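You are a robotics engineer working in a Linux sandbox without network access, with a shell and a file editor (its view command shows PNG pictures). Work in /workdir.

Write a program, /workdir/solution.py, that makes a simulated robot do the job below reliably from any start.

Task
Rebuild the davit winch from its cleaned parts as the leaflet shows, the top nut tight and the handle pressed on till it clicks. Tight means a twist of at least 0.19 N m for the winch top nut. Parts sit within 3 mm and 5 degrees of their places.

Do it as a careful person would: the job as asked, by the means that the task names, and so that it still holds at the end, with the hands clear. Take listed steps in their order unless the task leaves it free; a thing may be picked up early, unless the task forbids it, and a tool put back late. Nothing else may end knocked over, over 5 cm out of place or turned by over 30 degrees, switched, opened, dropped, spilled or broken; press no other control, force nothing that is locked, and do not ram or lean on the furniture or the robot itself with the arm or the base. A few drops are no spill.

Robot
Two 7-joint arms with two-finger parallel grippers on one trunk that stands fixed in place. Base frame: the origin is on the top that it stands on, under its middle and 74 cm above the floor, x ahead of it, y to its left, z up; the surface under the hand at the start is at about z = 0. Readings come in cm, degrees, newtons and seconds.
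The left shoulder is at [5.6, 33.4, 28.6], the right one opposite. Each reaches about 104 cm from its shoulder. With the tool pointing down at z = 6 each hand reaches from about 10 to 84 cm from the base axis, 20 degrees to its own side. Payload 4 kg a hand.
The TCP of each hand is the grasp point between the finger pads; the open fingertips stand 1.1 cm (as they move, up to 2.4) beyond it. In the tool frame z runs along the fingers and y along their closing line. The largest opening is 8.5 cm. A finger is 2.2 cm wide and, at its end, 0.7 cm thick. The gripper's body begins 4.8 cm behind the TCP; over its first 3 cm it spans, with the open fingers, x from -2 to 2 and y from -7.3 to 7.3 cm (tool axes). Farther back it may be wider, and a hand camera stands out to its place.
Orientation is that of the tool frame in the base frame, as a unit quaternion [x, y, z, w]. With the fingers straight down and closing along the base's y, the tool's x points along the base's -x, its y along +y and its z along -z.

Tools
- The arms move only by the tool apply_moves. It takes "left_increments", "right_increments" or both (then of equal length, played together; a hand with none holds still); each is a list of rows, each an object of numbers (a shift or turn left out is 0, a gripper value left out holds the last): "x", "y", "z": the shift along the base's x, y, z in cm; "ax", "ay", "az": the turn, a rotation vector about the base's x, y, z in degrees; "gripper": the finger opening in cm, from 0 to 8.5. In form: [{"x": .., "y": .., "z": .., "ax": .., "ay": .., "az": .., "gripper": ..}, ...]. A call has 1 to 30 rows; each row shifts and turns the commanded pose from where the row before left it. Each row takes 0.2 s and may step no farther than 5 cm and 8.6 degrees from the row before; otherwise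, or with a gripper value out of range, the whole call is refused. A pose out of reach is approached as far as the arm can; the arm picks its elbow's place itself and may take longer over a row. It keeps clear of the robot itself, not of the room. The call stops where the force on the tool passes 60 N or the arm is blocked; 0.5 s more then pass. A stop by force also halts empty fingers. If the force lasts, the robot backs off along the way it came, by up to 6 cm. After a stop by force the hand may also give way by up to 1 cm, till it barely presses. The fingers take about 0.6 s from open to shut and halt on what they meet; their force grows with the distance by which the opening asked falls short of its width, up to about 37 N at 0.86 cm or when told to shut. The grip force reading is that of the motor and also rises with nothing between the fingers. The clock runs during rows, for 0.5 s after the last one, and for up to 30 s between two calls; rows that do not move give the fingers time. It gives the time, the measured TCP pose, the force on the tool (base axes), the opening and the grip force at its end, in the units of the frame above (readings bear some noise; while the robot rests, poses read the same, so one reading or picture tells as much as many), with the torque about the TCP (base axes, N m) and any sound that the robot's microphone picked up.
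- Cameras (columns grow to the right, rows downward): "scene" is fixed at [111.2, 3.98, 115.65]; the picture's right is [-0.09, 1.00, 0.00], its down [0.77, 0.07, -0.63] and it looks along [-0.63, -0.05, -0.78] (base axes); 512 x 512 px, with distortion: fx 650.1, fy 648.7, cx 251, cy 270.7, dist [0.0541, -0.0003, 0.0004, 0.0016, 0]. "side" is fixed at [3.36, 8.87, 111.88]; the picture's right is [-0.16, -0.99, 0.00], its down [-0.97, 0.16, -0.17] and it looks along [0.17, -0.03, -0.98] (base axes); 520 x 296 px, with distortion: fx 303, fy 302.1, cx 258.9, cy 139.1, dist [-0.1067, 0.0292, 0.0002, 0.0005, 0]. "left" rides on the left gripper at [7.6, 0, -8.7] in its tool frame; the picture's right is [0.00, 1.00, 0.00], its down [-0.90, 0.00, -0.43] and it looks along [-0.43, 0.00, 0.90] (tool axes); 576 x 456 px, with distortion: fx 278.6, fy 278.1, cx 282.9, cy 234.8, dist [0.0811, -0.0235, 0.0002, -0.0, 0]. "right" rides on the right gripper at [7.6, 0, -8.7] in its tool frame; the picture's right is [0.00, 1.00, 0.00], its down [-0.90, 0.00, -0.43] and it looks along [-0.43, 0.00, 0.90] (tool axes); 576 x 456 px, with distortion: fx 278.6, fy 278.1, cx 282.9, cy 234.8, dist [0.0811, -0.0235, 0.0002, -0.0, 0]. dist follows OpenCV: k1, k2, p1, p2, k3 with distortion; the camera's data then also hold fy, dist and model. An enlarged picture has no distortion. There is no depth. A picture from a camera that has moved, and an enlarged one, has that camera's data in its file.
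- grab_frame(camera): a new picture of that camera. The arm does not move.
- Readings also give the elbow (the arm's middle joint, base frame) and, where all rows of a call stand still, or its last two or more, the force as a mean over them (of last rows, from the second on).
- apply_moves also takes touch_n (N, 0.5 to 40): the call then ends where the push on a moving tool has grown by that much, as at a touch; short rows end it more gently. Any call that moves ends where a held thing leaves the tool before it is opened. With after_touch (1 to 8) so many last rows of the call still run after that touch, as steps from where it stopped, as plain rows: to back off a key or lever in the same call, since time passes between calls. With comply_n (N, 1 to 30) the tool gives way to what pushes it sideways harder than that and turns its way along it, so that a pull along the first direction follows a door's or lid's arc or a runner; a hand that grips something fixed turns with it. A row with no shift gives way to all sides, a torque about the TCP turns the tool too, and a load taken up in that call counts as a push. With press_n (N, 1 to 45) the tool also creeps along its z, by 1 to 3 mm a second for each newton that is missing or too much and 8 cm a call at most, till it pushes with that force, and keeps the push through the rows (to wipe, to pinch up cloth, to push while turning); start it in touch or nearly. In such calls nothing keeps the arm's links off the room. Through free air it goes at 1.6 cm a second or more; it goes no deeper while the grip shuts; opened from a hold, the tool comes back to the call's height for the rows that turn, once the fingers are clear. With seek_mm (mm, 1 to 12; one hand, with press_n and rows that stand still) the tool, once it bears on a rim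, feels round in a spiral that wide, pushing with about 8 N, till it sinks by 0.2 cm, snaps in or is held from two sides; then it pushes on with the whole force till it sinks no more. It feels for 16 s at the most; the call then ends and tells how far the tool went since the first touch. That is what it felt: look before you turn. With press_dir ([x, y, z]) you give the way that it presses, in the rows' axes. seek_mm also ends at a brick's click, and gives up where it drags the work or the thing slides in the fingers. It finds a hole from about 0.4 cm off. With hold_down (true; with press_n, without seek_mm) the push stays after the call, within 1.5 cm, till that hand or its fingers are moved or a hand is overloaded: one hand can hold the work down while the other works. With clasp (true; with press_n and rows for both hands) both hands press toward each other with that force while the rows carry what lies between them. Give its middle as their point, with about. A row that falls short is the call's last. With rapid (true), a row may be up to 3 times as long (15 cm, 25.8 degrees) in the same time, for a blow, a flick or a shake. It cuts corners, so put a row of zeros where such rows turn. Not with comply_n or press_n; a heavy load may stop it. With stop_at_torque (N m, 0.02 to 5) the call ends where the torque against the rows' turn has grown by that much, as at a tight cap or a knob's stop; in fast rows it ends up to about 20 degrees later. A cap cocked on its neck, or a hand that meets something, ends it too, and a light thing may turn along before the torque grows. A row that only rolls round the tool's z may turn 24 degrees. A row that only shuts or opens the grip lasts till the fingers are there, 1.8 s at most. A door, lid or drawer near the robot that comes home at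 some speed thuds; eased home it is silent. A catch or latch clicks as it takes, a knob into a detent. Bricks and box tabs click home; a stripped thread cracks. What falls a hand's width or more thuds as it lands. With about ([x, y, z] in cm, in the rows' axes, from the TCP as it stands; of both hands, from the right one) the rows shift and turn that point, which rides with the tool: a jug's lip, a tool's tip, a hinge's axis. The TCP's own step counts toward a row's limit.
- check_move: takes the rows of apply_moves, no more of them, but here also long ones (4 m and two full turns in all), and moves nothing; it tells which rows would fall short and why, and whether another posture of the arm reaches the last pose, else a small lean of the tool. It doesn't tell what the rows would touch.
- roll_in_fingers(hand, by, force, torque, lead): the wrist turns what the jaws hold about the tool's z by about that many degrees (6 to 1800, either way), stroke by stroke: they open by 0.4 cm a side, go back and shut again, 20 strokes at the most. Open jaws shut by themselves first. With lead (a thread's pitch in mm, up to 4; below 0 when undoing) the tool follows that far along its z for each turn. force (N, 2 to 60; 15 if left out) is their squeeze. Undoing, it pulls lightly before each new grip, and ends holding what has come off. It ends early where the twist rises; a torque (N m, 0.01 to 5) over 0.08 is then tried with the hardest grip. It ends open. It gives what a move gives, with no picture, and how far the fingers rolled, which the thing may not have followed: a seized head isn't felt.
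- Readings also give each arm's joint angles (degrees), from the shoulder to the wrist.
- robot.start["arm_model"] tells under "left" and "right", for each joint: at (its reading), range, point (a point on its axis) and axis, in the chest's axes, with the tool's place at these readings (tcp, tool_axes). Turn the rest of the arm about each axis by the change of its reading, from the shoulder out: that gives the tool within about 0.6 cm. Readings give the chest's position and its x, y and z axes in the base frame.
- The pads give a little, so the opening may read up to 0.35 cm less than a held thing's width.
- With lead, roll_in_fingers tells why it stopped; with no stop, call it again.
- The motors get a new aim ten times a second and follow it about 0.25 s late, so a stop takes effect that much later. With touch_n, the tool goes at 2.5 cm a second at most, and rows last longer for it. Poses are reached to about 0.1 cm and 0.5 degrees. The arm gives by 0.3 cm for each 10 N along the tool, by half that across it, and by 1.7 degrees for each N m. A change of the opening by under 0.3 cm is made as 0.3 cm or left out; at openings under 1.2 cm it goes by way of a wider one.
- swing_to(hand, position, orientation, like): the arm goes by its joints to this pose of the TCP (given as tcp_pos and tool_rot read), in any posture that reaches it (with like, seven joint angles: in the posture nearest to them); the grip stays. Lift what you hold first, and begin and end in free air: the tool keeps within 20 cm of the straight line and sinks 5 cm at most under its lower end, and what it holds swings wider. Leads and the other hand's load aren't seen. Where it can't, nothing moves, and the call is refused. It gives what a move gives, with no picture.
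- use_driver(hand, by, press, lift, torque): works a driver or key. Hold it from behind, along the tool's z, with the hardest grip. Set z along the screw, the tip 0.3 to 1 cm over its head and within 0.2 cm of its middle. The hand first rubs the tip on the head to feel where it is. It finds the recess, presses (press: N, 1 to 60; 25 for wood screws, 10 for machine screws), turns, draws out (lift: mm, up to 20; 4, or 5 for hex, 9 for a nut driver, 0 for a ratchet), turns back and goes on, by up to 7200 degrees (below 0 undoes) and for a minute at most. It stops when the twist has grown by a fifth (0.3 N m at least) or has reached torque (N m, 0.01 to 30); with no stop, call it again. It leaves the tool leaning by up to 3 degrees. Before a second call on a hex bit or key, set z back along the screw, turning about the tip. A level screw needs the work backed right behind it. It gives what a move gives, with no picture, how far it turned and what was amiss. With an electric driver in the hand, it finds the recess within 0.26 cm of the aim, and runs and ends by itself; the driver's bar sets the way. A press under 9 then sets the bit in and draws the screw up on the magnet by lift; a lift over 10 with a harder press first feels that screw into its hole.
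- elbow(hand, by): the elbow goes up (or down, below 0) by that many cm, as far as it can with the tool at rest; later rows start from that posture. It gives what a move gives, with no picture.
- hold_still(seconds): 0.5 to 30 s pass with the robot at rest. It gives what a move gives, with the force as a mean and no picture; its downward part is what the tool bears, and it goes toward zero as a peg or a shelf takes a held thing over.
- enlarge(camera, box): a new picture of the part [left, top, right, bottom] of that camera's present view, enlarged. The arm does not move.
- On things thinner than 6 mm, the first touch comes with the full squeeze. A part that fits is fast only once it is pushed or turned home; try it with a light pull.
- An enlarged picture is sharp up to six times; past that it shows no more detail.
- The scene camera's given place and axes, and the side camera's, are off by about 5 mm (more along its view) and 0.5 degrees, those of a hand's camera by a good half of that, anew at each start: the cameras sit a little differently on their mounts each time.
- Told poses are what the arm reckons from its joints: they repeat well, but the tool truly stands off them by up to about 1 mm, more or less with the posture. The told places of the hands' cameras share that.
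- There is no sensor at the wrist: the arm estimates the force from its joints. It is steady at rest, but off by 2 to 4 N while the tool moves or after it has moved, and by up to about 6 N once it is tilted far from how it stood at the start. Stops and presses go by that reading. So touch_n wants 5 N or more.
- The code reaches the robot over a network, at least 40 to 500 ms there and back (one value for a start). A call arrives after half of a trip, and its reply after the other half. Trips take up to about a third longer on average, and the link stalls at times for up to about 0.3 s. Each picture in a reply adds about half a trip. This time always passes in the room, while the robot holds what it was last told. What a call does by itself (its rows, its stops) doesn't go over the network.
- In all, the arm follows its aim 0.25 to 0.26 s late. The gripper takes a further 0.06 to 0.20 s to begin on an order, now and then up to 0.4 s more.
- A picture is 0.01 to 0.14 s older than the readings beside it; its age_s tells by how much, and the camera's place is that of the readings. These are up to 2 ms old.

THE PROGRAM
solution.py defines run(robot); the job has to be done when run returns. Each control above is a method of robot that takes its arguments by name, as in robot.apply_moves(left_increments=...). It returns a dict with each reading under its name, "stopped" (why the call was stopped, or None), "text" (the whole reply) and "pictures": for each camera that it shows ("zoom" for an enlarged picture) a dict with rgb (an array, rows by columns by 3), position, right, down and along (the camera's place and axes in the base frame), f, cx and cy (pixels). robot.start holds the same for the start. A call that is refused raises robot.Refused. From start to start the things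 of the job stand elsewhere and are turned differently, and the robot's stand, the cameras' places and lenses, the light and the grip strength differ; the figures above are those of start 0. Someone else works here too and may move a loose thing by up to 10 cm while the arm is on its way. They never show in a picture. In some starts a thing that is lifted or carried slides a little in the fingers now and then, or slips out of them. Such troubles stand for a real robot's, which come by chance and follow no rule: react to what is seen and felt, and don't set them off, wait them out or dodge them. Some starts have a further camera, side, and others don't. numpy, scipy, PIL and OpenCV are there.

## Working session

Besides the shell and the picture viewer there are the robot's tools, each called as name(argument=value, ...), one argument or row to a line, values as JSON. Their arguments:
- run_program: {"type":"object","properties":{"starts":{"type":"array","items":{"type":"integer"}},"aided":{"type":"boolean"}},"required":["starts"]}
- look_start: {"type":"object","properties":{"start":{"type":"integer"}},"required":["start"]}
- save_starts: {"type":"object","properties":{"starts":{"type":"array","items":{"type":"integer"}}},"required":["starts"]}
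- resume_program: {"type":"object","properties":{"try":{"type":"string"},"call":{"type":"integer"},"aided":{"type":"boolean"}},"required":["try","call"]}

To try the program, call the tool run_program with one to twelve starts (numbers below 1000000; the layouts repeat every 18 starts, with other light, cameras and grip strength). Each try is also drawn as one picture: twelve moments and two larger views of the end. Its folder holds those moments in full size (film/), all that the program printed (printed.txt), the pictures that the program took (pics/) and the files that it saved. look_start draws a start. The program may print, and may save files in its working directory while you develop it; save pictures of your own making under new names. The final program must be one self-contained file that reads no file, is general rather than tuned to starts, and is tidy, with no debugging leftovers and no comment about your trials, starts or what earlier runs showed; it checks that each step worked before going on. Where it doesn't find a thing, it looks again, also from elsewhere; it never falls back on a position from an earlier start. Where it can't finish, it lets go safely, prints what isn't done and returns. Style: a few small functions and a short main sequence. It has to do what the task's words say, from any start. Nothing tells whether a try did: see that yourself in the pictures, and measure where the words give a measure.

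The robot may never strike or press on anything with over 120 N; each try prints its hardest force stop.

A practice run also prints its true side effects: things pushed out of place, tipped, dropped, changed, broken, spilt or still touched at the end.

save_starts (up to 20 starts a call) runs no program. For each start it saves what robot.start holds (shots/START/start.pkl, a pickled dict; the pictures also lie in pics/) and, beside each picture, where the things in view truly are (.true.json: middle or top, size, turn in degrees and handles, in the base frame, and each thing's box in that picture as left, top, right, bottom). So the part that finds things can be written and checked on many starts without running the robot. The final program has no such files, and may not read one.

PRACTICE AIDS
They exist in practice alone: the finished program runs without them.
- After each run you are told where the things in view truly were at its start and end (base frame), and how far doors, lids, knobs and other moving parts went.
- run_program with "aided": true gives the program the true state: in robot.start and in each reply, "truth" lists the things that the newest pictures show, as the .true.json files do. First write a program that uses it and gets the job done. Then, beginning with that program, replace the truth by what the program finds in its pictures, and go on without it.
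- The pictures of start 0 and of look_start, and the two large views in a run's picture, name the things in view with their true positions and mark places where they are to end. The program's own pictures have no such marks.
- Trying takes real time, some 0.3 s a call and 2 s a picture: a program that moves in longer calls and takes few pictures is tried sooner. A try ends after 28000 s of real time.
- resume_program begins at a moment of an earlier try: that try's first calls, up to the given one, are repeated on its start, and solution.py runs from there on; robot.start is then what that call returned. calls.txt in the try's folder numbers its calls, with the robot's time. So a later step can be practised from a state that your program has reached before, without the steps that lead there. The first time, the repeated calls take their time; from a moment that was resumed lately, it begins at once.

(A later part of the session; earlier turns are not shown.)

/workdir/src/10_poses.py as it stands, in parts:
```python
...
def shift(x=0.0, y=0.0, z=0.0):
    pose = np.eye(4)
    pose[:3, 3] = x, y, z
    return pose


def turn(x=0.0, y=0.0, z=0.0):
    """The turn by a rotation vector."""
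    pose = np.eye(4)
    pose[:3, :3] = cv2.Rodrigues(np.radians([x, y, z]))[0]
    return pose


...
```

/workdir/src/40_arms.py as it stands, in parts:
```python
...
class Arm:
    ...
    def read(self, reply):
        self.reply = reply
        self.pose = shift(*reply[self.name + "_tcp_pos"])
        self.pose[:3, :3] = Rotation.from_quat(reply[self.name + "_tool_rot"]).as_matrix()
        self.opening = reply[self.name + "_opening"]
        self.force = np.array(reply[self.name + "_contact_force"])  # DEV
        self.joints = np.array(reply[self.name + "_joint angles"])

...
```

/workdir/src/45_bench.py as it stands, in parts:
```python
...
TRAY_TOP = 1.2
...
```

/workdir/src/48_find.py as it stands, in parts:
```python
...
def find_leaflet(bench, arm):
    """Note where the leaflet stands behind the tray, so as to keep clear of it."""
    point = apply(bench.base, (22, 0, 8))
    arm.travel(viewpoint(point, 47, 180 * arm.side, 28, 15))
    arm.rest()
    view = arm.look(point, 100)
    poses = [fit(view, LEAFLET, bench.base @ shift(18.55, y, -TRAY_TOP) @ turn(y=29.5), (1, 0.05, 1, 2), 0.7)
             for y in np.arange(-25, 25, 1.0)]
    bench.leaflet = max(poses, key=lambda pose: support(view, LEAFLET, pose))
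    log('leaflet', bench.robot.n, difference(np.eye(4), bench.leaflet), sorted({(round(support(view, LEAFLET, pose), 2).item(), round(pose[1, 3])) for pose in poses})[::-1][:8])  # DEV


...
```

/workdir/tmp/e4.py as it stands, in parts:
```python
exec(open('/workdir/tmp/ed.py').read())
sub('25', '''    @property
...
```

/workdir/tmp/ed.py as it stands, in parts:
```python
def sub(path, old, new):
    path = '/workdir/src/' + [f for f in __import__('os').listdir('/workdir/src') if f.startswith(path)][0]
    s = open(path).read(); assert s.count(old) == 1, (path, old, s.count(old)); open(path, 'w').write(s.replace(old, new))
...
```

```bash
cd /workdir && python3 - <<'E'
exec(open('tmp/ed.py').read())
sub('48', """bench.base @ shift(18.55, y, -TRAY_TOP) @ turn(y=29.5), (1, 0.05, 1, 2), 0.7)
             for y in np.arange(-25, 25, 1.0)]""", """bench.base @ shift(x, y, -TRAY_TOP) @ turn(y=29.5), (1, 0.05, 1, 2), 0.7)
             for x in (18.5, 21.5, 24.5) for y in np.arange(-25, 25, 1.0)]""")
E
cp -r src src_run047; cat src/10_poses.py src/40_arms.py src/45_bench.py
```

```text
"""Rebuild the davit winch in the order of its leaflet.

Every part is found and measured by fitting its edges to pictures of the hand
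cameras, which are first calibrated on the pedestal. Lengths are in cm, angles in
degrees and poses are 4 x 4 matrices. A part's origin is the foot of its bore.
"""
from contextlib import suppress
from dataclasses import dataclass, replace
from functools import cached_property
from itertools import product
from operator import itemgetter

import cv2
import numpy as np
from numpy.linalg import inv, norm
from scipy.optimize import least_squares
from scipy.spatial import cKDTree
from scipy.spatial.transform import Rotation


class Trouble(Exception):
    """A step did not work out."""


# ---------------------------------------------------------------- poses

def shift(x=0.0, y=0.0, z=0.0):
    pose = np.eye(4)
    pose[:3, 3] = x, y, z
    return pose


def turn(x=0.0, y=0.0, z=0.0):
    """The turn by a rotation vector."""
    pose = np.eye(4)
    pose[:3, :3] = cv2.Rodrigues(np.radians([x, y, z]))[0]
    return pose


def apply(pose, points):
    return np.asarray(points, float) @ pose[:3, :3].T + pose[:3, 3]


def length(vectors):
    return np.sqrt(np.einsum("...i,...i", vectors, vectors))


def difference(start, end):
    """The shift and the rotation vector that lead from one pose to another."""
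    spin = Rotation.from_matrix(end[:3, :3] @ start[:3, :3].T).as_rotvec(degrees=True)
    return np.r_[end[:3, 3] - start[:3, 3], spin]


def nudge(pose, step):
    """The pose after a shift and a turn about its own origin, both in base axes."""
    moved = turn(*step[3:]) @ pose
    moved[:3, 3] = pose[:3, 3] + step[:3]
    return moved


def at_height(pose, z):
    return shift(z=z - pose[2, 3]) @ pose


def lean_of(pose):
    return np.degrees(np.arccos(np.clip(pose[2, 2], -1, 1)))


def yaw_of(pose):
    return np.degrees(np.arctan2(-pose[0, 1], pose[1, 1]))


def levelled(pose, z):
    return shift(*pose[:2, 3], z) @ turn(z=yaw_of(pose))


def wrap(angle):
    return (angle + 180) % 360 - 180


def tightness(room, ample):
    """A cost that rises from 0 where the room is ample to 1 where there is none."""
    return np.maximum(0, 1 - room / ample) ** 2


def pointing(yaw, tilt):
    """The tool pointing down, its body tilted toward yaw with the camera uppermost."""
    return turn(z=yaw) @ turn(y=tilt + 180)


# ---------------------------------------------------------------- arms

CAMERA = np.array([7.6, 0, -8.7])
CAMERA_AXES = np.array([[0, 1, 0], [-0.903, 0, -0.43], [-0.43, 0, 0.903]])
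CARRY, CARRY_OVER_HANDLE = 22.0, 29.0


@dataclass
class Load:
    """A part in the hand: its pose there, its width between the pads, and the tool's pose when it was taken."""
    part: Part
    pose: np.ndarray
    width: float
    origin: np.ndarray


class Arm:
    """One arm with its gripper and camera."""

    def __init__(self, robot, name):
        self.robot, self.name, self.side = robot, name, 1 if name == "left" else -1
        model = robot.start["arm_model"][name]
        joints = np.array(model["point"]) + robot.start["chest position"]
        self.shoulder = np.r_[joints[0, :2], joints[1, 2]]
        self.links = norm(joints[3] - joints[1]), norm(joints[5] - joints[3])
        self.wrist = norm(np.subtract(model["tcp"], model["point"][5]))
        self.lens = robot.start["pictures"][name]
        self.mount, self.aim, self.load, self.clicked, self.carry = np.eye(4), np.eye(4), None, False, CARRY
        self.open_air = np.array([35, 16 * self.side, 50])
        self.read(robot.start)

    def read(self, reply):
        self.reply = reply
        self.pose = shift(*reply[self.name + "_tcp_pos"])
        self.pose[:3, :3] = Rotation.from_quat(reply[self.name + "_tool_rot"]).as_matrix()
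        self.opening = reply[self.name + "_opening"]
        self.force = np.array(reply[self.name + "_contact_force"])  # DEV
        self.joints = np.array(reply[self.name + "_joint angles"])

    def clearance(self, tool, elbows):
        """For each elbow place, how far the arm stays from the leaning trunk and from the arms' columns."""
        wrist, columns = apply(tool, (0, 0, -self.wrist)), self.shoulder[:2] * [(1, 1), (1, -1)]
        limbs = np.concatenate([np.linspace(elbows, wrist, 5), np.linspace(wrist, [apply(tool, (0, 0, -12))] * len(elbows), 4)])
        trunk = np.hypot(limbs[..., 0] + 0.27 * (limbs[..., 2] - 6), limbs[..., 1]) - 7
        hand = norm(apply(tool, HAND_CORNERS)[:, None, :2] - columns, axis=2).min() - 5.5
        return np.minimum(2 * trunk, norm(limbs[..., :2] - columns[1], axis=2) - 9.5).min(0).clip(None, hand)

    def posture(self, *tools):
        """The strain of the easiest elbow place for all these tool poses, and the first one's joints."""
        upper, fore = self.links
        swivels = np.radians(np.arange(-60, 61, 15))[:, None]
        strain, sets = abs(swivels[:, 0]) * 0.5, []
        for tool in tools:
            span = tool[:3, 3] - self.wrist * tool[:3, 2] - self.shoulder
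            length = norm(span)
            if not upper - fore < length < upper + fore or self.side * self.heading(tool) < -90:
                return np.inf, None
            bend = np.degrees(np.arccos((length ** 2 - upper ** 2 - fore ** 2) / (2 * upper * fore)))
            rise = np.arccos((upper ** 2 + length ** 2 - fore ** 2) / (2 * upper * length))
            ahead = span / length
            up = np.array([0, 0, 1]) - ahead[2] * ahead + (1e-6, 0, 0)
            out = (np.cos(swivels) * up + np.sin(swivels) * np.cross(up, ahead)) / norm(up)
            axis, bone = np.cross(out, ahead), np.cos(rise) * ahead + np.sin(rise) * out
            frame = np.stack([np.cross(axis, bone), axis, bone], axis=2)
            hand = (frame @ turn(y=bend)[:3, :3]).transpose(0, 2, 1) @ (tool @ turn(z=180))[:3, :3]
            joints = np.c_[euler(frame, 2, 90), np.full(len(frame), bend), euler(hand, 0, 125)]
            joints *= (-self.side, 1, self.side, 1, self.side, 1, self.side)
            room = np.array([175, 126, 175, 145, 175, 117, 175]) - abs(joints)
            room[:, 3] = 2 * np.minimum(room[:, 3], bend - 15)
            upright = 180 - self.side * (self.wound_yaw(tool, joints[:, 6]) - self.bearing(self.turning_place(tool)))
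            jump, gap = abs(joints - sets[0]).max(1) if sets else 0, self.clearance(tool, self.shoulder + upper * bone)
            strain = strain + 2 * tightness(room, 30).sum(1) + tightness(abs(joints[:, 5]), 35) + 5 * tightness(gap, 5)
            strain[(room.min(1) < 4) | (joints[:, 0] > 125) | (jump > 150) | (abs(upright) > 185) | (gap < 0)] = np.inf
            sets.append(joints)
        return strain.min(), sets[0][strain.argmin()]

    def rows(self, poses, step, angle=8.4):
        rows, start = [], self.pose
        for pose in poses:
            way = difference(start, pose)
            count = int(max(norm(way[:3]) / step, norm(way[3:]) / angle)) + 1
            rows += [dict(zip(("x", "y", "z", "ax", "ay", "az"), (way / count).tolist()))] * count
            start = pose
        return rows

    def play(self, rows, **options):
        self.read(self.robot.apply_moves(**{self.name + "_increments": rows}, **options))
        log('    play', self.name, len(rows), options, self.reply['t'], self.pose[:3, 3], self.force, self.opening, self.reply['stopped'], self.reply.get('heard', ''))  # DEV
        self.clicked |= any(sound in self.reply.get("heard", "") for sound in ("snap", "click"))
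        if self.load and (self.opening < 0.5 or "left the tool" in (self.reply["stopped"] or "")):
            raise Trouble(f"the {self.load.part.kind.name} is not in the fingers")

    def move(self, *poses, step=4.5, **options):
        """Go straight through the poses; tell whether the last one was reached."""
        rows = self.rows(poses, step)
        for first in range(0, len(rows), 30):
            self.play(rows[first:first + 30], **options)
            if self.reply["stopped"]:
                return False
            if "out of reach" in self.reply["text"]:
                break
        miss = difference(self.pose, poses[-1])
        return norm(miss[:3]) < 0.7 and norm(miss[3:]) < 2.5

    def follow(self, route):
        """Go along a route, and feel the way on its last leg if that leads down among the things."""
        *way, goal = route
        if self.raised(goal)[2, 3] < goal[2, 3] + 0.5:
            return self.move(*route)
        return self.move(*way) and self.move(goal, step=1, touch_n=20)

    def settle(self, pose):
        """Go to a pose close by as exactly as the arm can."""
        for _ in range(4):
            self.move(pose, step=1.5)
            miss = difference(self.pose, pose)
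            if norm(miss[:2]) < 0.05 and norm(miss[3:]) < 0.5:
                break

    def grip(self, opening):
        self.play([{"gripper": min(float(opening), 8.5)}])

    def raised(self, tool, more=0):
        """The pose lifted until the hand and its load clear all that stands on the tray. Behind the arm it also backs off."""
        hanging = apply(self.load.pose, self.load.part.kind.shape.corners)[:, 2].max() if self.load else 0
        lift = max(0, self.carry + more + max(0, hanging - 3) - tool[2, 3])
        return shift(*polar(0.8 * lift * self.is_behind(tool), self.heading(tool)), lift) @ tool

    def rise(self, more=0):
        if self.raised(self.pose, more)[2, 3] > self.pose[2, 3] + 1:
            self.move(self.raised(self.pose, more))

    def bearing(self, point):
        """The point's direction from the shoulder; what lies behind it is counted round the outside."""
        return wrap(np.degrees(np.arctan2(*(point - self.shoulder)[1::-1])) - 45 * self.side) + 45 * self.side

    def heading(self, tool):
        return self.bearing(apply(tool, (0, 0, -self.wrist)))

    def wound_yaw(self, tool, last_joint):
        """The tool's yaw, counted in the turn that this angle of the last joint stands for."""
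        rough = self.heading(tool) + self.side * (180 - last_joint)
        return rough + wrap(yaw_of(tool) - rough)

    def is_behind(self, tool):
        return self.side * self.heading(tool) > 120

    def orbit(self, bearing):
        return np.r_[self.shoulder[:2] + polar(45, bearing), CARRY]

    def turning_place(self, tool):
        """The point in the open that is nearest to this pose."""
        if self.is_behind(tool):
            return self.orbit(self.heading(tool))
        return self.open_air + np.clip(self.raised(tool)[:3, 3] - self.open_air, (-9, -28, -28), (9, 28, 0))

    def circling(self, bearings, yaws):
        """Upright poses round the outside of the arm's column, from the first bearing and yaw to the second."""
        return [self.raised(shift(*self.orbit(bearing)) @ pointing(yaw, 0)) for bearing, yaw in np.linspace(*np.c_[bearings, yaws], 10)]

    def routes(self, goal, joints):
        """Ways from here to the goal: up, across and down.

        Long turns are made upright, in the open. A detour past the shoulder lets the arm bring its elbow round.
        """
        yaws = self.wound_yaw(self.pose, self.joints[6]), self.wound_yaw(goal, joints[6])
        start, end = self.raised(self.pose), self.raised(goal)
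        if norm(difference(self.pose, goal)[[0, 1, 3, 4, 5]] * (10, 10, 1, 1, 1)) < 25:
            yield [at_height(self.pose, max(self.pose[2, 3], goal[2, 3])), goal]
        if self.is_behind(start) or self.is_behind(end):
            yield [start, *self.circling([self.bearing(self.turning_place(pose)) for pose in (start, end)], yaws), end, goal]
            return
        if abs(yaws[1] - yaws[0]) < 50:
            yield [start, end, goal]
        for first in self.turning_place(start), (23, 32 * self.side, 35), (24, 20 * self.side, 40), (25, 42 * self.side, 35):
            turning = np.linspace(*np.c_[(first, self.turning_place(end)), yaws], int(abs(yaws[1] - yaws[0]) / 40) + 2)
            yield [start, *[shift(x, y, z) @ pointing(yaw, 0) for x, y, z, yaw in turning], end, goal]

    def swing(self, goal, joints):
        """Go by the joints to a pose in free air; tell whether the arm found a way."""
        try:
            self.read(self.robot.swing_to(hand=self.name, position=goal[:3, 3].tolist(), like=joints.tolist(),
                                          orientation=Rotation.from_matrix(goal[:3, :3]).as_quat().tolist()))
        except self.robot.Refused:
            return False
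        return True

    def unwind(self):
        """Go out into the open, and there into an easy posture."""
        easy = shift(*self.open_air) @ pointing(150 * self.side, 0)
        if self.is_behind(self.pose):
            self.move(*self.circling((self.heading(self.pose), 20 * self.side), (self.wound_yaw(self.pose, self.joints[6]), 150 * self.side)))
        self.move(shift(*self.open_air) @ pointing(yaw_of(self.pose), 0))
        self.swing(easy, self.posture(easy)[1])
        log('UNWIND', self.name, self.joints)  # DEV

    def travel(self, goal, *onward):
        """Go to a pose above the work, in a posture from which the onward poses can be reached.

        An empty hand that arrives with its wrist turned over is swung round at once: a loaded one seldom can be.
        """
        self.aim = (goal, *onward)[-1]
        strain, joints = self.posture(goal, *onward)
        if strain == np.inf:
            strain, joints = self.posture(self.aim)
        for attempt in range(4 if strain < np.inf else 0):
            route = next((route for route in self.routes(goal, joints) if self.can_follow(*route, *onward)), None)
            if route and self.follow(route) and (self.load or attempt or abs(self.joints[4] - joints[4]) < 100):
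                return
            if route and self.reply["stopped"]:
                break
            log('SHORT' if route else 'SWING', self.name, attempt, goal[:3, 3], self.joints, joints, self.robot.last.get('text', '')[:200])  # DEV
            self.rise(6)
            if attempt < 3 and not self.swing(self.raised(goal, 6), joints):
                self.unwind()
        raise Trouble("the arm does not get there")

    def park(self):
        spot = shift(20, 78 * self.side, 36) @ pointing(180 * self.side, 0)
        if norm(difference(self.pose, spot)) > 5:
            self.travel(spot)

    def can_follow(self, *poses):
        try:
            return "fall short" not in self.robot.check_move(**{self.name + "_increments": self.rows(poses, 999, 999)})["text"]
        except self.robot.Refused:
            return False

    def rest(self):
        self.read(self.robot.hold_still(seconds=0.5))

    def look(self, point, width):
        """An enlarged picture of about that width around the point."""
        x, y, depth = CAMERA_AXES @ (apply(inv(self.pose), point) - CAMERA)
        lens, ray = self.lens, np.array([x, y]) / depth
        stretch = 1 + lens["dist"][0] * (ray @ ray) + lens["dist"][1] * (ray @ ray) ** 2
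        size = np.array(lens["rgb"].shape[1::-1], float)
        half = size / 2 * np.clip(width / depth * lens["f"] / size[0], 1 / 6, 1)
        middle = np.clip(ray * stretch * lens["f"] + (lens["cx"], lens["cy"]), half, size - half)
        reply = self.robot.enlarge(camera=self.name, box=[*(middle - half).tolist(), *(middle + half).tolist()])
        return View(self, reply["pictures"]["zoom"], point)


def euler(frames, which, limit):
    """Angles about z, y and z, on the branch that keeps one of them within the limit."""
    angles = np.degrees(np.c_[np.arctan2(frames[:, 1, 2], frames[:, 0, 2]), np.arccos(frames[:, 2, 2].clip(-1, 1)),
                              np.arctan2(frames[:, 2, 1], -frames[:, 2, 0])])
    return np.where(abs(angles[:, [which]]) > limit, wrap(angles * (1, -1, 1) + (180, 0, 180)), angles)


def viewpoint(point, distance, yaw, tilt, inward=5):
    """The tool pose that shows the point at that distance, so many degrees inward of the tool's z."""
    tool = pointing(yaw, tilt)
    ray = np.array([-np.sin(np.radians(inward)), 0, np.cos(np.radians(inward))])
    return shift(*(point - tool[:3, :3] @ (CAMERA + distance * ray))) @ tool


# ---------------------------------------------------------------- the bench

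TRAY_TOP = 1.2
TRAY = Shape(box((-17.4, 17.4), (-40, 40), (-2, 0)), spacing=5)
TRAY_RIM = Shape([solid for side in (1, -1) for solid in box((16.6 * side, 17.4 * side), (-40, 40), (-1.2, 0.6))
                  + box((-17.4, 17.4), (39.15 * side, 40 * side), (-1.2, 0.6))], spacing=0.3)
PLATE_STAND = Shape(rod((1.7, 0), (1.7, 0.9), at=(10, -32)) + rod((0.6, 0.9), (0.6, 2), at=(10, -32)))
LEAFLET = Shape([solid for z in range(0, 30, 3) for solid in box((0, 0.1), (-21, 21), (z, z + 3))], plain=True,
                marks=[np.array([(0, -21, 0), (0, 21, 0), (0, 21, 29.7), (0, -21, 29.7)])], spacing=0.5)
COLUMN = Shape(rod(*[(5.3, z) for z in range(0, 34, 3)], sides=24), spacing=1)
TRUNK = Shape(rod(*[(3.2 if z > 12 else 5, z) for z in range(0, 34, 3)], sides=24), spacing=1)


class Bench:
    """The arms, and all that is known of the things on the table."""

    def __init__(self, robot):
        self.robot, self.arms = robot, [Arm(robot, "left"), Arm(robot, "right")]
        self.arm, self.base, self.leaflet, self.step = None, None, None, STEPS[0]
        self.parts, self.refuted, self.failures, self.effort = [], [], [], 0
        self.posts = [(TRUNK, shift(1.6) @ turn(y=-15))] + [(COLUMN, shift(*arm.shoulder[:2])) for arm in self.arms]

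    def floor(self, points):
        """The height on which a part rests at these points: the next seat, the pedestal, the plate's stand, the tray or the table."""
        x, y, _ = apply(inv(self.base), points).T
        (seat_x, seat_y, seat_z), radius = self.step.seat[:3, 3], np.hypot(x, y)
        levels = [(np.hypot(x - seat_x, y - seat_y) < 0.9, TRAY_TOP + seat_z), ((radius < 4.49) & (seat_z > 3.5), 5.05),
                  (radius < 5.46, 3.17), (np.maximum(abs(x), abs(y)) < 7.5, 2.03),
                  (np.hypot(x - 10, y + 32) < 1.7, 2.1), ((abs(x) < 17) & (abs(y) < 39.6), TRAY_TOP)]
        return np.select(*zip(*levels), 0.0)[()]

    def things(self, *without):
        """The shapes and poses of everything but these parts."""
        return [(PEDESTAL.shape, self.base), (TRAY_RIM, self.base), (LEAFLET, self.leaflet), *self.posts,
                *[(part.kind.shape, part.pose) for part in self.parts if part not in without]]

    def cloud(self, *without):
        return np.vstack([apply(pose, shape.cloud) for shape, pose in self.things(*without) + [(PLATE_STAND, self.base)]])

    def is_open(self, points):
        """Which of these points are over the table, and neither under the leaflet nor near the machines behind it."""
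        (x, y, _), leaflet = np.moveaxis(apply(inv(self.base), points), -1, 0), apply(inv(self.leaflet), points)
        return (x > -40.5) & (x < 25) & (abs(y) < 49.4) & ((leaflet[..., 0] < -2) | (abs(leaflet[..., 1]) > 22))

    def has_room(self, part):
        """Whether the part can be there: in the open, and not in the robot, a fitted part like it, the tray or the pedestal."""
        shape, placed = part.kind.shape, inv(self.base) @ part.pose
        clashes = [post.encloses(apply(inv(pose), [part.middle])) for post, pose in self.posts]
        clashes += [norm(other.middle - part.middle) < 0.7 * min(shape.size) for other in self.parts if other.seated and other.kind is part.kind]
        clashes += [TRAY.encloses(apply(placed, shape.cloud)), shape.encloses(apply(inv(placed), TRAY_RIM.cloud - (0, 0, 0.25)))]
        clashes.append(lean_of(placed) > 45 and PEDESTAL.shape.encloses(apply(placed, shape.cloud)))
        return self.is_open(part.middle) and not any(clashes)

    def loose(self, kind):
        return sorted((part for part in self.parts if part.kind is kind and not part.seated), key=lambda part: -part.support)

    def lacks(self, kind):
        return sum(step.kind is kind for step in STEPS) > sum(part.kind is kind and part.sure for part in self.parts)

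    def may_be_at(self, kind, point):
        """Whether a part of this kind is lacking, or was last seen near enough to have been moved there."""
        return self.lacks(kind) or any(norm(part.middle - point) < 15 for part in self.loose(kind))

    def add(self, part):
        """Note a part, in the stead of any that was thought to fill the same space.

        It counts for less where a close look has found nothing before.
        """
        part.support *= 0.85 ** sum(other.kind is part.kind and norm(other.middle - part.middle) < 2 for other in self.refuted)
        space = cKDTree(apply(part.pose, part.kind.shape.cloud))
        if part.support > LIKELY:
            self.parts = [part] + [other for other in self.parts
                                   if other.seated or space.query(apply(other.pose, other.kind.shape.cloud))[0].mean() > 0.8]

    def other(self, arm):
        return self.arms[arm is self.arms[0]]

    def use(self, arm):
        """Move the other arm out of this one's way."""
        if arm is not self.arm:
            self.other(arm).park()
            self.arm = arm
        return arm
```

```bash
cd /workdir && cat src/50_plan.py src/60_handling.py
```

```text
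# ---------------------------------------------------------------- planning

PLAY, STEEPEST, HOVER = 0.75, 63, shift(z=6)


@dataclass
class Hold:
    """A way to hold a part: one of its equal poses, the tool's pose, the width between the pads, and a cost."""
    pose: np.ndarray
    tool: np.ndarray
    width: float
    cost: float


@dataclass
class Plan:
    """Which arm is to bring a part to which pose, and whether that is its seat. With an infinite cost, there is no way."""
    cost: float = np.inf
    arm: Arm = None
    part: Part = None
    hold: Hold = None
    goal: np.ndarray = None
    direct: bool = False

    @property
    def grasp(self):
        return inv(self.hold.pose) @ self.hold.tool


def pads_at(point, width, tilt):
    """The tilted tool that has the lowest point of its pads at this point when they hold that width."""
    return shift(*point) @ pointing(0, tilt) @ shift(1.1 * np.sign(tilt), 0, -finger_reach(width))


def firm_holds(kind, pose):
    """The ways to hold a standing part for fitting it."""
    x, y, z = kind.grip
    yaws = kind.yaws or np.arange(0, 360, kind.period if 0 < kind.period < 30 else 15)
    return [Hold(pose, pose @ shift(x, y) @ turn(z=yaw) @ pads_at((back, 0, z + up), kind.width, tilt), kind.width, tilt / 120 + back + 9 * up)
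            for yaw, tilt, back, up in product(yaws, kind.tilts, (0, 0.3), {0, max(0, 0.08 - z)})]


def righting_holds(kind, pose, floor):
    """The ways to hold a lying part so that it can be stood up."""
    x, z, width, tilt = kind.neck or (kind.grip[0], kind.grip[2] - 0.15, kind.width, 80)
    depth = min(0.4, apply(pose, (x, 0, kind.shape.middle[2]))[2] - floor - 0.53)
    poses = [pose] if kind.neck else [pose, pose @ shift(z=kind.shape.size[2]) @ turn(x=180)]
    return [Hold(pose, pose @ shift(*(x, 0, z) - depth * pose[2, :3]) @ turn(z=np.angle(pose[2, :2] @ (1, 1j), deg=True))
                 @ pads_at((0, 0, 0), width, tilt), width, 0) for pose in poses]


def bore_holds(pose):
    """The ways to hold the overturned carrier, which is wider than the jaws: by its rim, with a finger's corner in the bore."""
    return [Hold(pose, pose @ turn(x=180) @ turn(z=yaw) @ pads_at((0, 2.78 * side, -0.6), 3.41, 45), 3.41, 0)
            for yaw, side in product(range(0, 360, 15), (1, -1))]


def bites(tips, offsets, points):
    """How far the pads reach over the face or line that these points span, for each offset of the fingertips along x."""
    local = apply(inv(tips), np.vstack(np.linspace(points.mean(0), points, 3)) - offsets[:, None, None] * (1, 0, 0))
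    return np.minimum(1.1 - abs(local[..., 0]), -local[..., 2]).max(1)


def rough_holds(kind, pose, floor):
    """The ways to pinch a part just as it lies, good enough to carry it. One on its side is best taken square."""
    core = apply(pose, np.vstack(kind.core[0]) if kind.core else kind.shape.corners)
    widths, holds = np.array([np.ptp(core[:, :2] @ polar(1, yaw + 90)) for yaw in range(180)]), []
    for yaw in widths.argmin() + np.arange(0, 360, 15):
        width, points = widths[yaw % 180], apply(turn(z=-yaw), core)
        middle = (points.min(0) + points.max(0)) / 2
        sides = [points[side * (points - middle)[:, 1] > width / 2 - 0.05] for side in (1, -1)]
        skew = max(0, max(side[:, 0].min() for side in sides) - min(side[:, 0].max() for side in sides)) / width
        cornered = lean_of(pose) > 45 and width > widths[np.arange(yaw - 20, yaw + 21) % 180].min() + 0.12
        for tilt, depth in product((0, 12, -12, 26, -26, 38, -42, 52), (0.45, 0.1) if skew < 0.5 else ()):
            height = max(middle[2] - depth, floor + min(0.2, kind.shape.size[2] / 5)) + 1.1 * abs(np.sin(np.radians(tilt)))
            tips, offsets = shift(*middle[:2], height) @ pointing(0, tilt), np.arange(-3, 3, 0.05)
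            bite = np.minimum(*(bites(tips, offsets, side) for side in sides))
            good = np.flatnonzero(bite > 0.2)
            for index in np.unique(np.percentile(good, (0, 25, 50, 75, 100)).astype(int)) if len(good) else []:
                tool = turn(z=yaw) @ shift(offsets[index]) @ tips @ shift(z=-finger_reach(width))
                holds.append(Hold(pose, tool, width, 5 * skew + 6 * cornered + abs(tilt) / 60 + 3 * tightness(bite[index], 1.1)))
    return holds


def placing(kind, target, grasp):
    """The tool's pose that sets a part on the target; one that is held from its side comes down on an edge."""
    tool = target @ grasp
    if 180 - lean_of(tool) < STEEPEST:
        return tool
    tool = shift(*tool[:3, 3]) @ pointing(yaw_of(tool), STEEPEST)
    return shift(z=target[2, 3] - apply(tool @ inv(grasp), kind.shape.corners)[:, 2].min()) @ tool


class Planner:
    """Works out how one part can be moved among all the other things, but for those that are taken to be gone."""

    def __init__(self, bench, part, gone=()):
        self.bench, self.part, self.kind = bench, part, part.kind
        self.cloud, self.efforts = bench.cloud(part, *gone), {}
        step = next((step for step in STEPS[STEPS.index(bench.step):] if step.kind is part.kind), bench.step)
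        self.goal = bench.base @ shift(z=step.short) @ step.seat

    def crowding(self, tool, grasp, width):
        """How near the hand comes to things while its fingers close on that width; infinite if it hits them."""
        spans = np.sort([*finger_boxes(width), *finger_boxes(width + PLAY), *HAND_BOXES], axis=2)
        fingers = np.arange(len(spans)) < len(spans) - len(HAND_BOXES)
        corners = apply(tool, [corner for span in spans for corner in product(*span)])
        heights = (corners[:, 2] - self.bench.floor(corners)).reshape(-1, 8).min(1)
        own = apply(inv(grasp), self.kind.shape.cloud)
        near = np.vstack([apply(inv(tool), self.cloud), own[abs(own[:, 1]) > width / 2 + 0.3]])
        near = near[((near > spans[..., 0].min(0) - 2) & (near < spans[..., 1].max(0) + 2)).all(1), None]
        outside = np.maximum(spans[..., 0] - near, near - spans[..., 1]).clip(0)
        gaps = np.minimum(np.sqrt((outside ** 2).sum(2).min(0, initial=99)), heights + 0.1)
        tight, close = gaps[fingers].min(), gaps[~fingers].min()
        if tight < 0.1 or close < 0.4:
            return np.inf
        return 4 * tightness(tight, 0.6) + 3 * tightness(close, 2)

    def effort(self, arm, tool, hold):
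        key = arm, *tool.round(2).ravel()
        if key not in self.efforts:
            strain = arm.posture(tool, at_height(tool, max(arm.carry, tool[2, 3] + 8)))[0]
            failures = sum(other is arm and norm(difference(tool, failed) * (5, 5, 5, 1, 1, 1)) < 20 for other, failed in self.bench.failures)
            strain += (0, 3, 6, np.inf)[min(failures, 3)]
            self.efforts[key] = strain + (strain < np.inf and self.crowding(tool, inv(hold.pose) @ hold.tool, hold.width))
        return self.efforts[key]

    def easiest(self, holds, targets):
        """The easiest plan with one of these holds that ends on one of the targets, each given with a further cost."""
        picks = [(self.effort(arm, hold.tool, hold) + hold.cost + 0.5 * (arm is not self.bench.arm)
                  + min(1, norm(difference(arm.pose, HOVER @ hold.tool)) / 30), arm, hold)
                 for arm, hold in product(self.bench.arms, holds if targets else [])]
        best = Plan()
        for (cost, arm, hold), (target, further) in product(sorted(picks, key=itemgetter(0)), targets):
            if cost + further < best.cost:
                grasp = inv(hold.pose) @ hold.tool
                place = placing(self.kind, target, grasp)
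                total = cost + further + self.effort(arm, place, hold) + abs(wrap(yaw_of(place) - yaw_of(hold.tool))) / 360
                if total < best.cost:
                    best = Plan(total, arm, self.part, hold, place @ inv(grasp))
        return best

    def to_seat(self, pose=None):
        """A plan that takes the part straight to its seat, from where it is or from that pose."""
        pose = self.part.pose if pose is None else pose
        seats = [(self.goal @ turn(z=yaw), 0) for yaw in np.arange(0, 360, self.kind.period or 15)]
        return replace(self.easiest(firm_holds(self.kind, pose) if lean_of(pose) < 45 else [], seats), direct=True)

    def to_free_place(self, holds, rest):
        """A plan that leaves the part resting in this way on a free place, from which it can be fitted once it stands."""
        shape, others, plan = self.kind.shape, cKDTree(self.cloud[:, :2]), Plan()
        spots = [self.bench.base @ shift(x, y) for x in range(-10, 13, 2) for y in range(-32, 33, 2)]
        spots.sort(key=lambda spot: 0.04 * abs(norm(spot[:3, 3] - self.part.middle) - 8)
                   - min(6 + shape.size[0] / 2, others.query(spot[:2, 3])[0]))
        standing, detour = levelled(rest, 0), 1 if lean_of(rest) < 45 else 12
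        for spot in spots[:60:10]:
            places = [spot @ turn(z=yaw) for yaw in range(0, 360, 30)]
            onward = [detour + self.to_seat(place @ standing).cost for place in places[:12 if self.kind.yaws else 1]]
            plan = self.easiest(holds, [(place @ rest, cost) for place, cost in zip(places, onward * 12)
                                        if others.query(apply(place @ rest, shape.cloud)[:, :2])[0].min() > 1.2])
            if plan.arm:
                break
        return plan

    def upright(self):
        """A plan that stands a lying part up."""
        kind, pose = self.kind, self.part.pose
        if lean_of(pose) < 45:
            return Plan()
        return self.to_free_place(righting_holds(kind, pose, self.bench.floor(self.part.middle)), shift(*-kind.shape.middle[:2]))

    def aside(self):
        """A plan that carries the part to a free place just as it lies."""
        kind, pose, middle = self.kind, self.part.pose, self.part.middle
        rest = shift(*-middle[:2], -apply(pose, kind.shape.corners)[:, 2].min()) @ pose
        holds = bore_holds(pose) if self.part.overturned else rough_holds(kind, pose, self.bench.floor(middle))
        return self.to_free_place(holds, rest)


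def best_plan(bench, parts, gone=()):
    """The best plan for one of these parts: straight to its seat, or else by way of a free place."""
    best, planners = Plan(), [Planner(bench, part, gone) for part in parts]
    for way, enough in (Planner.to_seat, 8), (Planner.upright, 14), (Planner.aside, np.inf):
        for planner in planners:
            plan = way(planner)
            plan.cost += 5 * (not planner.part.sure)
            best = min(best, plan, key=lambda plan: plan.cost)
        if best.cost < enough:
            break
    return best


def choose(bench):
    """The best plan for the next part, or else one that takes another part out of its way."""
    kind = bench.step.kind
    parts, seat = bench.loose(kind), apply(bench.base @ bench.step.seat, (0, 0, 0))
    wanted, plan, gone = cKDTree([seat] + [part.middle for part in parts]), best_plan(bench, parts), []
    others = sorted((part for part in bench.parts if not part.seated and part.kind is not kind),
                    key=lambda part: wanted.query(part.middle)[0] - part.kind.shape.size[2])[:5]
    while others and not plan.arm:
        gone.append(others.pop(0))
        if best_plan(bench, parts, gone).arm:
            plan = Planner(bench, gone.pop()).aside()
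    if not plan.arm:
        bench.parts = [part for part in bench.parts if part.sure and part not in parts]
        raise Trouble(f"no {kind.name} is within reach")
    return plan


# ---------------------------------------------------------------- handling

THREAD_PITCH, NUT_TWIST, STROKE = 2.0, 0.26, 170  # mm, N m, degrees


def approach(bench):
    """Go above a part and look at it again, until the plan for it holds."""
    plan = choose(bench)
    for _ in range(5):
        log_plan(bench, plan)  # DEV
        arm, part, tool = bench.use(plan.arm), plan.part, plan.hold.tool
        arm.travel(HOVER @ tool, tool)
        arm.grip(plan.hold.width + PLAY)
        look_again(bench, arm, part)
        plan = choose(bench)
        change = difference(tool, plan.hold.tool)
        if plan.arm is arm and plan.part is part and norm(change[:3]) < 1.2 and norm(change[3:]) < 20:
            return plan
    raise Trouble(f"no steady way to the {part.kind.name} was found")


def take(plan, start):
    """Go to the start pose, feel the way from there to the part, and grip it."""
    arm, hold, name = plan.arm, plan.hold, plan.part.kind.name
    if abs(arm.opening - hold.width - PLAY) > 0.3:
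        arm.grip(hold.width + PLAY)
    if arm.move(start, step=1, touch_n=14):
        arm.settle(start)
        arm.move(hold.tool, step=0.6, touch_n=9)
    if norm(difference(arm.pose, hold.tool)[:3]) > 0.3:
        raise Trouble(f"the fingers met something at the {name}")
    arm.load = Load(plan.part, inv(arm.pose) @ hold.pose, hold.width, arm.pose)
    arm.grip(0)
    log('  gripped', arm.opening, hold.width)  # DEV
    if not 0.9 < arm.opening < hold.width + 0.2:
        raise Trouble(f"the {name} sits askew in the fingers")


def pick_up(plan):
    """Take the part from just below the hand and lift it."""
    arm, pose = plan.arm, plan.hold.pose
    take(plan, shift(*2.2 * (pose[:3, 2] if lean_of(pose) < 45 else np.array([0, 0, 1]))) @ plan.hold.tool)
    arm.move(shift(z=2.2) @ plan.hold.tool, step=1, touch_n=25)
    if arm.reply["stopped"]:
        raise Trouble(f"the {plan.part.kind.name} is stuck")
    arm.rise()


def let_go(arm):
    """Open the fingers a little and lift them off the part."""
    load, arm.load = arm.load, None
    load.part.pose = arm.pose @ load.pose
    arm.grip(max(load.width, DRUM.width * (load.part.kind is DRUM)) + PLAY)
    arm.move(shift(z=2.5) @ arm.pose, step=1)


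def set_down(arm, tool):
    """Set the held part down with the tool in that pose."""
    part = arm.load.part
    arm.travel(shift(z=3) @ tool, tool)
    for _ in range(3):
        if arm.pose[2, 3] > tool[2, 3] + 0.5:
            arm.move(shift(z=-0.2) @ tool, step=0.5, touch_n=7)
    let_go(arm)
    if lean_of(part.pose) < 45:
        part.pose = levelled(part.pose, apply(part.pose, part.kind.shape.corners)[:, 2].min())


def held_sighting(view, arm):
    """The held part in the picture. If it is not where it was gripped, it may have slid or swung between the pads."""
    kind, pads, found = arm.load.part.kind, shift(z=finger_reach(arm.load.width) - 0.5), []
    for drop, ahead, swing in product((0, 0.4, 0.8), (0, 0.3, -0.3), (0, 10, -10)):
        pose = shift(z=-drop) @ arm.pose @ shift(ahead) @ pads @ turn(y=swing) @ inv(pads) @ arm.load.pose
        found.append(sighting(view, kind, pose, (0.3, 0.15, 3, 5), 0.2, 0.9 if found else 1.0))
        if found[0].support > SURE:
            break
    return surest(found)


def measure_held(bench, arm):
    """Measure how the part sits in the hand. Returns how far the pedestal seems shifted from here."""
    load, part = arm.load, arm.load.part
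    shape = part.kind.shape
    arm.rest()
    part.pose = arm.pose @ load.pose
    view = arm.look(apply(part.pose, (0, 0, shape.size[2] * 0.8)), 2 * shape.size[1] + 7)
    dump(bench, 'held', index=bench.parts.index(part), pose=load.pose)  # DEV
    seen = held_sighting(view, arm)
    log_held(bench, view, part, seen)  # DEV
    if seen.support < 0.3:
        raise Trouble(f"the {part.kind.name} is not seen in the fingers")
    part.pose, load.pose = seen.pose, inv(arm.pose) @ seen.pose
    view.screens += [(other.kind.shape, other.pose) for other in bench.parts if other.seated or other is part]
    base = fit(view, PEDESTAL.shape, bench.base, (0.1, 0.02, 0.02, 0.3))
    log('  base', difference(bench.base, base), support(view, PEDESTAL.shape, base))  # DEV
    return base @ inv(bench.base)


def hand_over(bench, arm):
    """Hold the overturned carrier on edge for the other hand to take by the hub. Returns that hand's plan to set it down."""
    part = arm.load.part
    arm.travel(shift(40, 0, 36) @ pointing(-90 * arm.side, -45))
    measure_held(bench, arm)
    holds = [hold for hold in firm_holds(CARRIER, part.pose) if lean_of(hold.tool) > 130]
    plan = Planner(bench, part).to_free_place(holds, np.eye(4))
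    if plan.arm in (None, arm):
        raise Trouble("the other hand cannot take the carrier")
    log_plan(bench, plan)  # DEV
    try:
        plan.arm.travel(shift(y=10 * plan.arm.side) @ plan.hold.tool)
        take(plan, shift(*2.2 * part.pose[:3, 2]) @ plan.hold.tool)
        bench.arm, plan.arm.load.origin = plan.arm, plan.goal @ plan.grasp
    finally:
        spare = bench.other(bench.arm)
        spare.load = None
        spare.grip(CARRIER.width + PLAY)
        spare.move(shift(y=10 * spare.side) @ spare.pose, step=1)
        spare.park()
    return plan


def line_up(bench, arm, goal):
    """Bring the held part just over its pin or shaft. Returns the tool's pose for the goal."""
    top = TRAY_TOP + bench.step.top
    arm.travel(at_height(goal, top + 1.2) @ inv(arm.load.pose), goal @ inv(arm.load.pose))
    tool = measure_held(bench, arm) @ goal @ inv(arm.load.pose)
    arm.settle(shift(z=top + 0.5 - goal[2, 3]) @ tool)
    return tool


def lower(bench, arm, goal):
    """Lower the held part over its pin or shaft, until it rests at the goal."""
    for _ in range(4):
        tool = line_up(bench, arm, goal)
        arm.move(shift(z=-0.25) @ tool, step=0.5, touch_n=14)
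        log('  lowered', difference(tool, arm.pose), arm.force)  # DEV
        if arm.pose[2, 3] - tool[2, 3] < 0.4:
            return
    raise Trouble(f"the {arm.load.part.kind.name} does not go on")


def screw_down(arm, seat):
    """Turn the nut down its thread until a fresh grip with the full twist moves it no more.

    After each stroke the hand turns back, and is set level with the nut again.
    """
    nut, height = (arm.pose @ arm.load.pose)[:3, 3], arm.pose[2, 3]
    lowest = height - nut[2] + seat[2, 3] + 0.1
    for _ in range(30):
        arm.read(arm.robot.roll_in_fingers(hand=arm.name, by=STROKE, lead=THREAD_PITCH, torque=NUT_TWIST))
        log('  rolled', arm.robot.n, arm.pose[:3, 3] - (*nut[:2], height), arm.opening, arm.joints[6], arm.reply['fingers rolled'], arm.reply['stopped'], arm.reply.get('heard', ''))  # DEV
        rolled = arm.reply["fingers rolled"]
        if "torque" in (arm.reply["stopped"] or "") and rolled < 20 and arm.opening > NUT.width:
            return
        height = max(lowest, height - rolled * THREAD_PITCH / 3600)
        back = np.clip(arm.side * arm.joints[6] + STROKE / 2, 0, 175)
        arm.grip(NUT.width + 1.5)
        arm.settle(shift(*nut[:2], height) @ pointing(yaw_of(arm.pose) + back, 0))
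    raise Trouble("the top nut does not get tight")


def press_home(arm, hub):
    """Press on the handle's hub with shut fingers, harder each time, until it clicks."""
    tool = shift(*apply(hub, (0, 0, 1.7 + finger_reach(0)))) @ pointing(yaw_of(arm.pose), 0)
    arm.grip(0)
    arm.settle(shift(z=1.5) @ tool)
    for limit in {"touch_n": 25}, {"touch_n": 40}, {}:
        if not arm.clicked:
            arm.move(shift(z=-4) @ tool, step=0.2, **limit)
            log('  pressed', arm.robot.n, limit, arm.pose[:3, 3] - tool[:3, 3], arm.clicked)  # DEV
    arm.move(shift(z=4) @ tool)
    if not arm.clicked:
        raise Trouble("the handle does not click")


def sits_on(part, seat):
    miss, period = difference(seat, part.pose), part.kind.period
    twist = abs((miss[5] + period / 2) % period - period / 2) if period > 30 else 0
    return norm(miss[:2]) < 0.3 and miss[2] < 0.3 and lean_of(part.pose) < 5 and twist < 4


def mount(bench, plan):
    """Fit the part, unless it has fallen on its seat, and look whether it sits there."""
    arm, part, seat = plan.arm, plan.part, shift(z=-bench.step.short) @ plan.goal
    arm.clicked = False
    if part.kind is NUT or not sits_on(part, seat):
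        pick_up(plan)
        lower(bench, arm, plan.goal)
        if part.kind is NUT:
            screw_down(arm, seat)
        let_go(arm)
        arm.move(shift(z=4) @ arm.pose)
        arm.rest()
        part.pose = seat
        look_again(bench, arm, part)
    log('RESULT', bench.robot.n, part.kind.name, difference(seat, part.pose), versus(bench, part, part.kind))  # DEV
    if not sits_on(part, seat):
        raise Trouble(f"the {part.kind.name} does not sit right")
    if part.kind is HANDLE:
        press_home(arm, seat)
    part.pose, part.seated = seat, True


def recover(bench):
    """Free the working hand after a mishap: what it still holds goes back to where it was taken."""
    arm = bench.arm
    bench.failures.append((arm, arm.aim))
    if arm.load and norm(difference(arm.pose, arm.load.origin)[:3]) > 0.5 and arm.opening > 0.5:
        with suppress(Trouble):
            set_down(arm, arm.load.origin)
    if arm.load:
        bench.parts.remove(arm.load.part)
        let_go(arm)
    arm.rise()


def do_step(bench, step):
    """Bring a part to its seat, by way of a free place if need be. Big parts are kept track of, as they may be in the way."""
    bench.step, bench.failures = step, []
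    for arm in bench.arms:
        arm.carry = CARRY_OVER_HANDLE if step.kind is HANDLE else CARRY
    for _ in range(16):
        try:
            wanted = set(BIG_KINDS) - {part.kind for part in bench.parts} | {step.kind}
            if bench.failures and bench.lacks(step.kind):
                search_seat(bench, bench.arm)
            if any(map(bench.lacks, wanted)):
                survey(bench, wanted, bench.arm.pose[:3, 3])
            plan = approach(bench)
            if plan.direct:
                return mount(bench, plan)
            pick_up(plan)
            if plan.part.overturned:
                plan = hand_over(bench, plan.arm)
            set_down(plan.arm, plan.goal @ plan.grasp)
        except Trouble as trouble:
            print(f"Trying again: {trouble}.")
            log('TROUBLE', trouble, 'call', bench.robot.n)  # DEV
            dump(bench, 'trouble')  # DEV
            recover(bench)
    raise Trouble(f"the {step.kind.name} could not be fitted")


def run(robot):
    robot = Rec(robot)  # DEV
    bench, undone = Bench(robot), list(STEPS)
    try:
        get_bearings(bench)
        survey(bench, SMALL_KINDS + BIG_KINDS, apply(bench.base, (0, 40, 0)))
        log_survey(bench)  # DEV
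        while undone:
            do_step(bench, undone[0])
            undone.pop(0)
        print("The winch is rebuilt: the top nut is tight and the handle has clicked.")
    except Trouble as trouble:
        print(f"Stopped: {trouble}. Not fitted: {', '.join(step.kind.name for step in undone)}.")
    for arm in bench.arms:
        with suppress(Trouble):
            arm.park()
```

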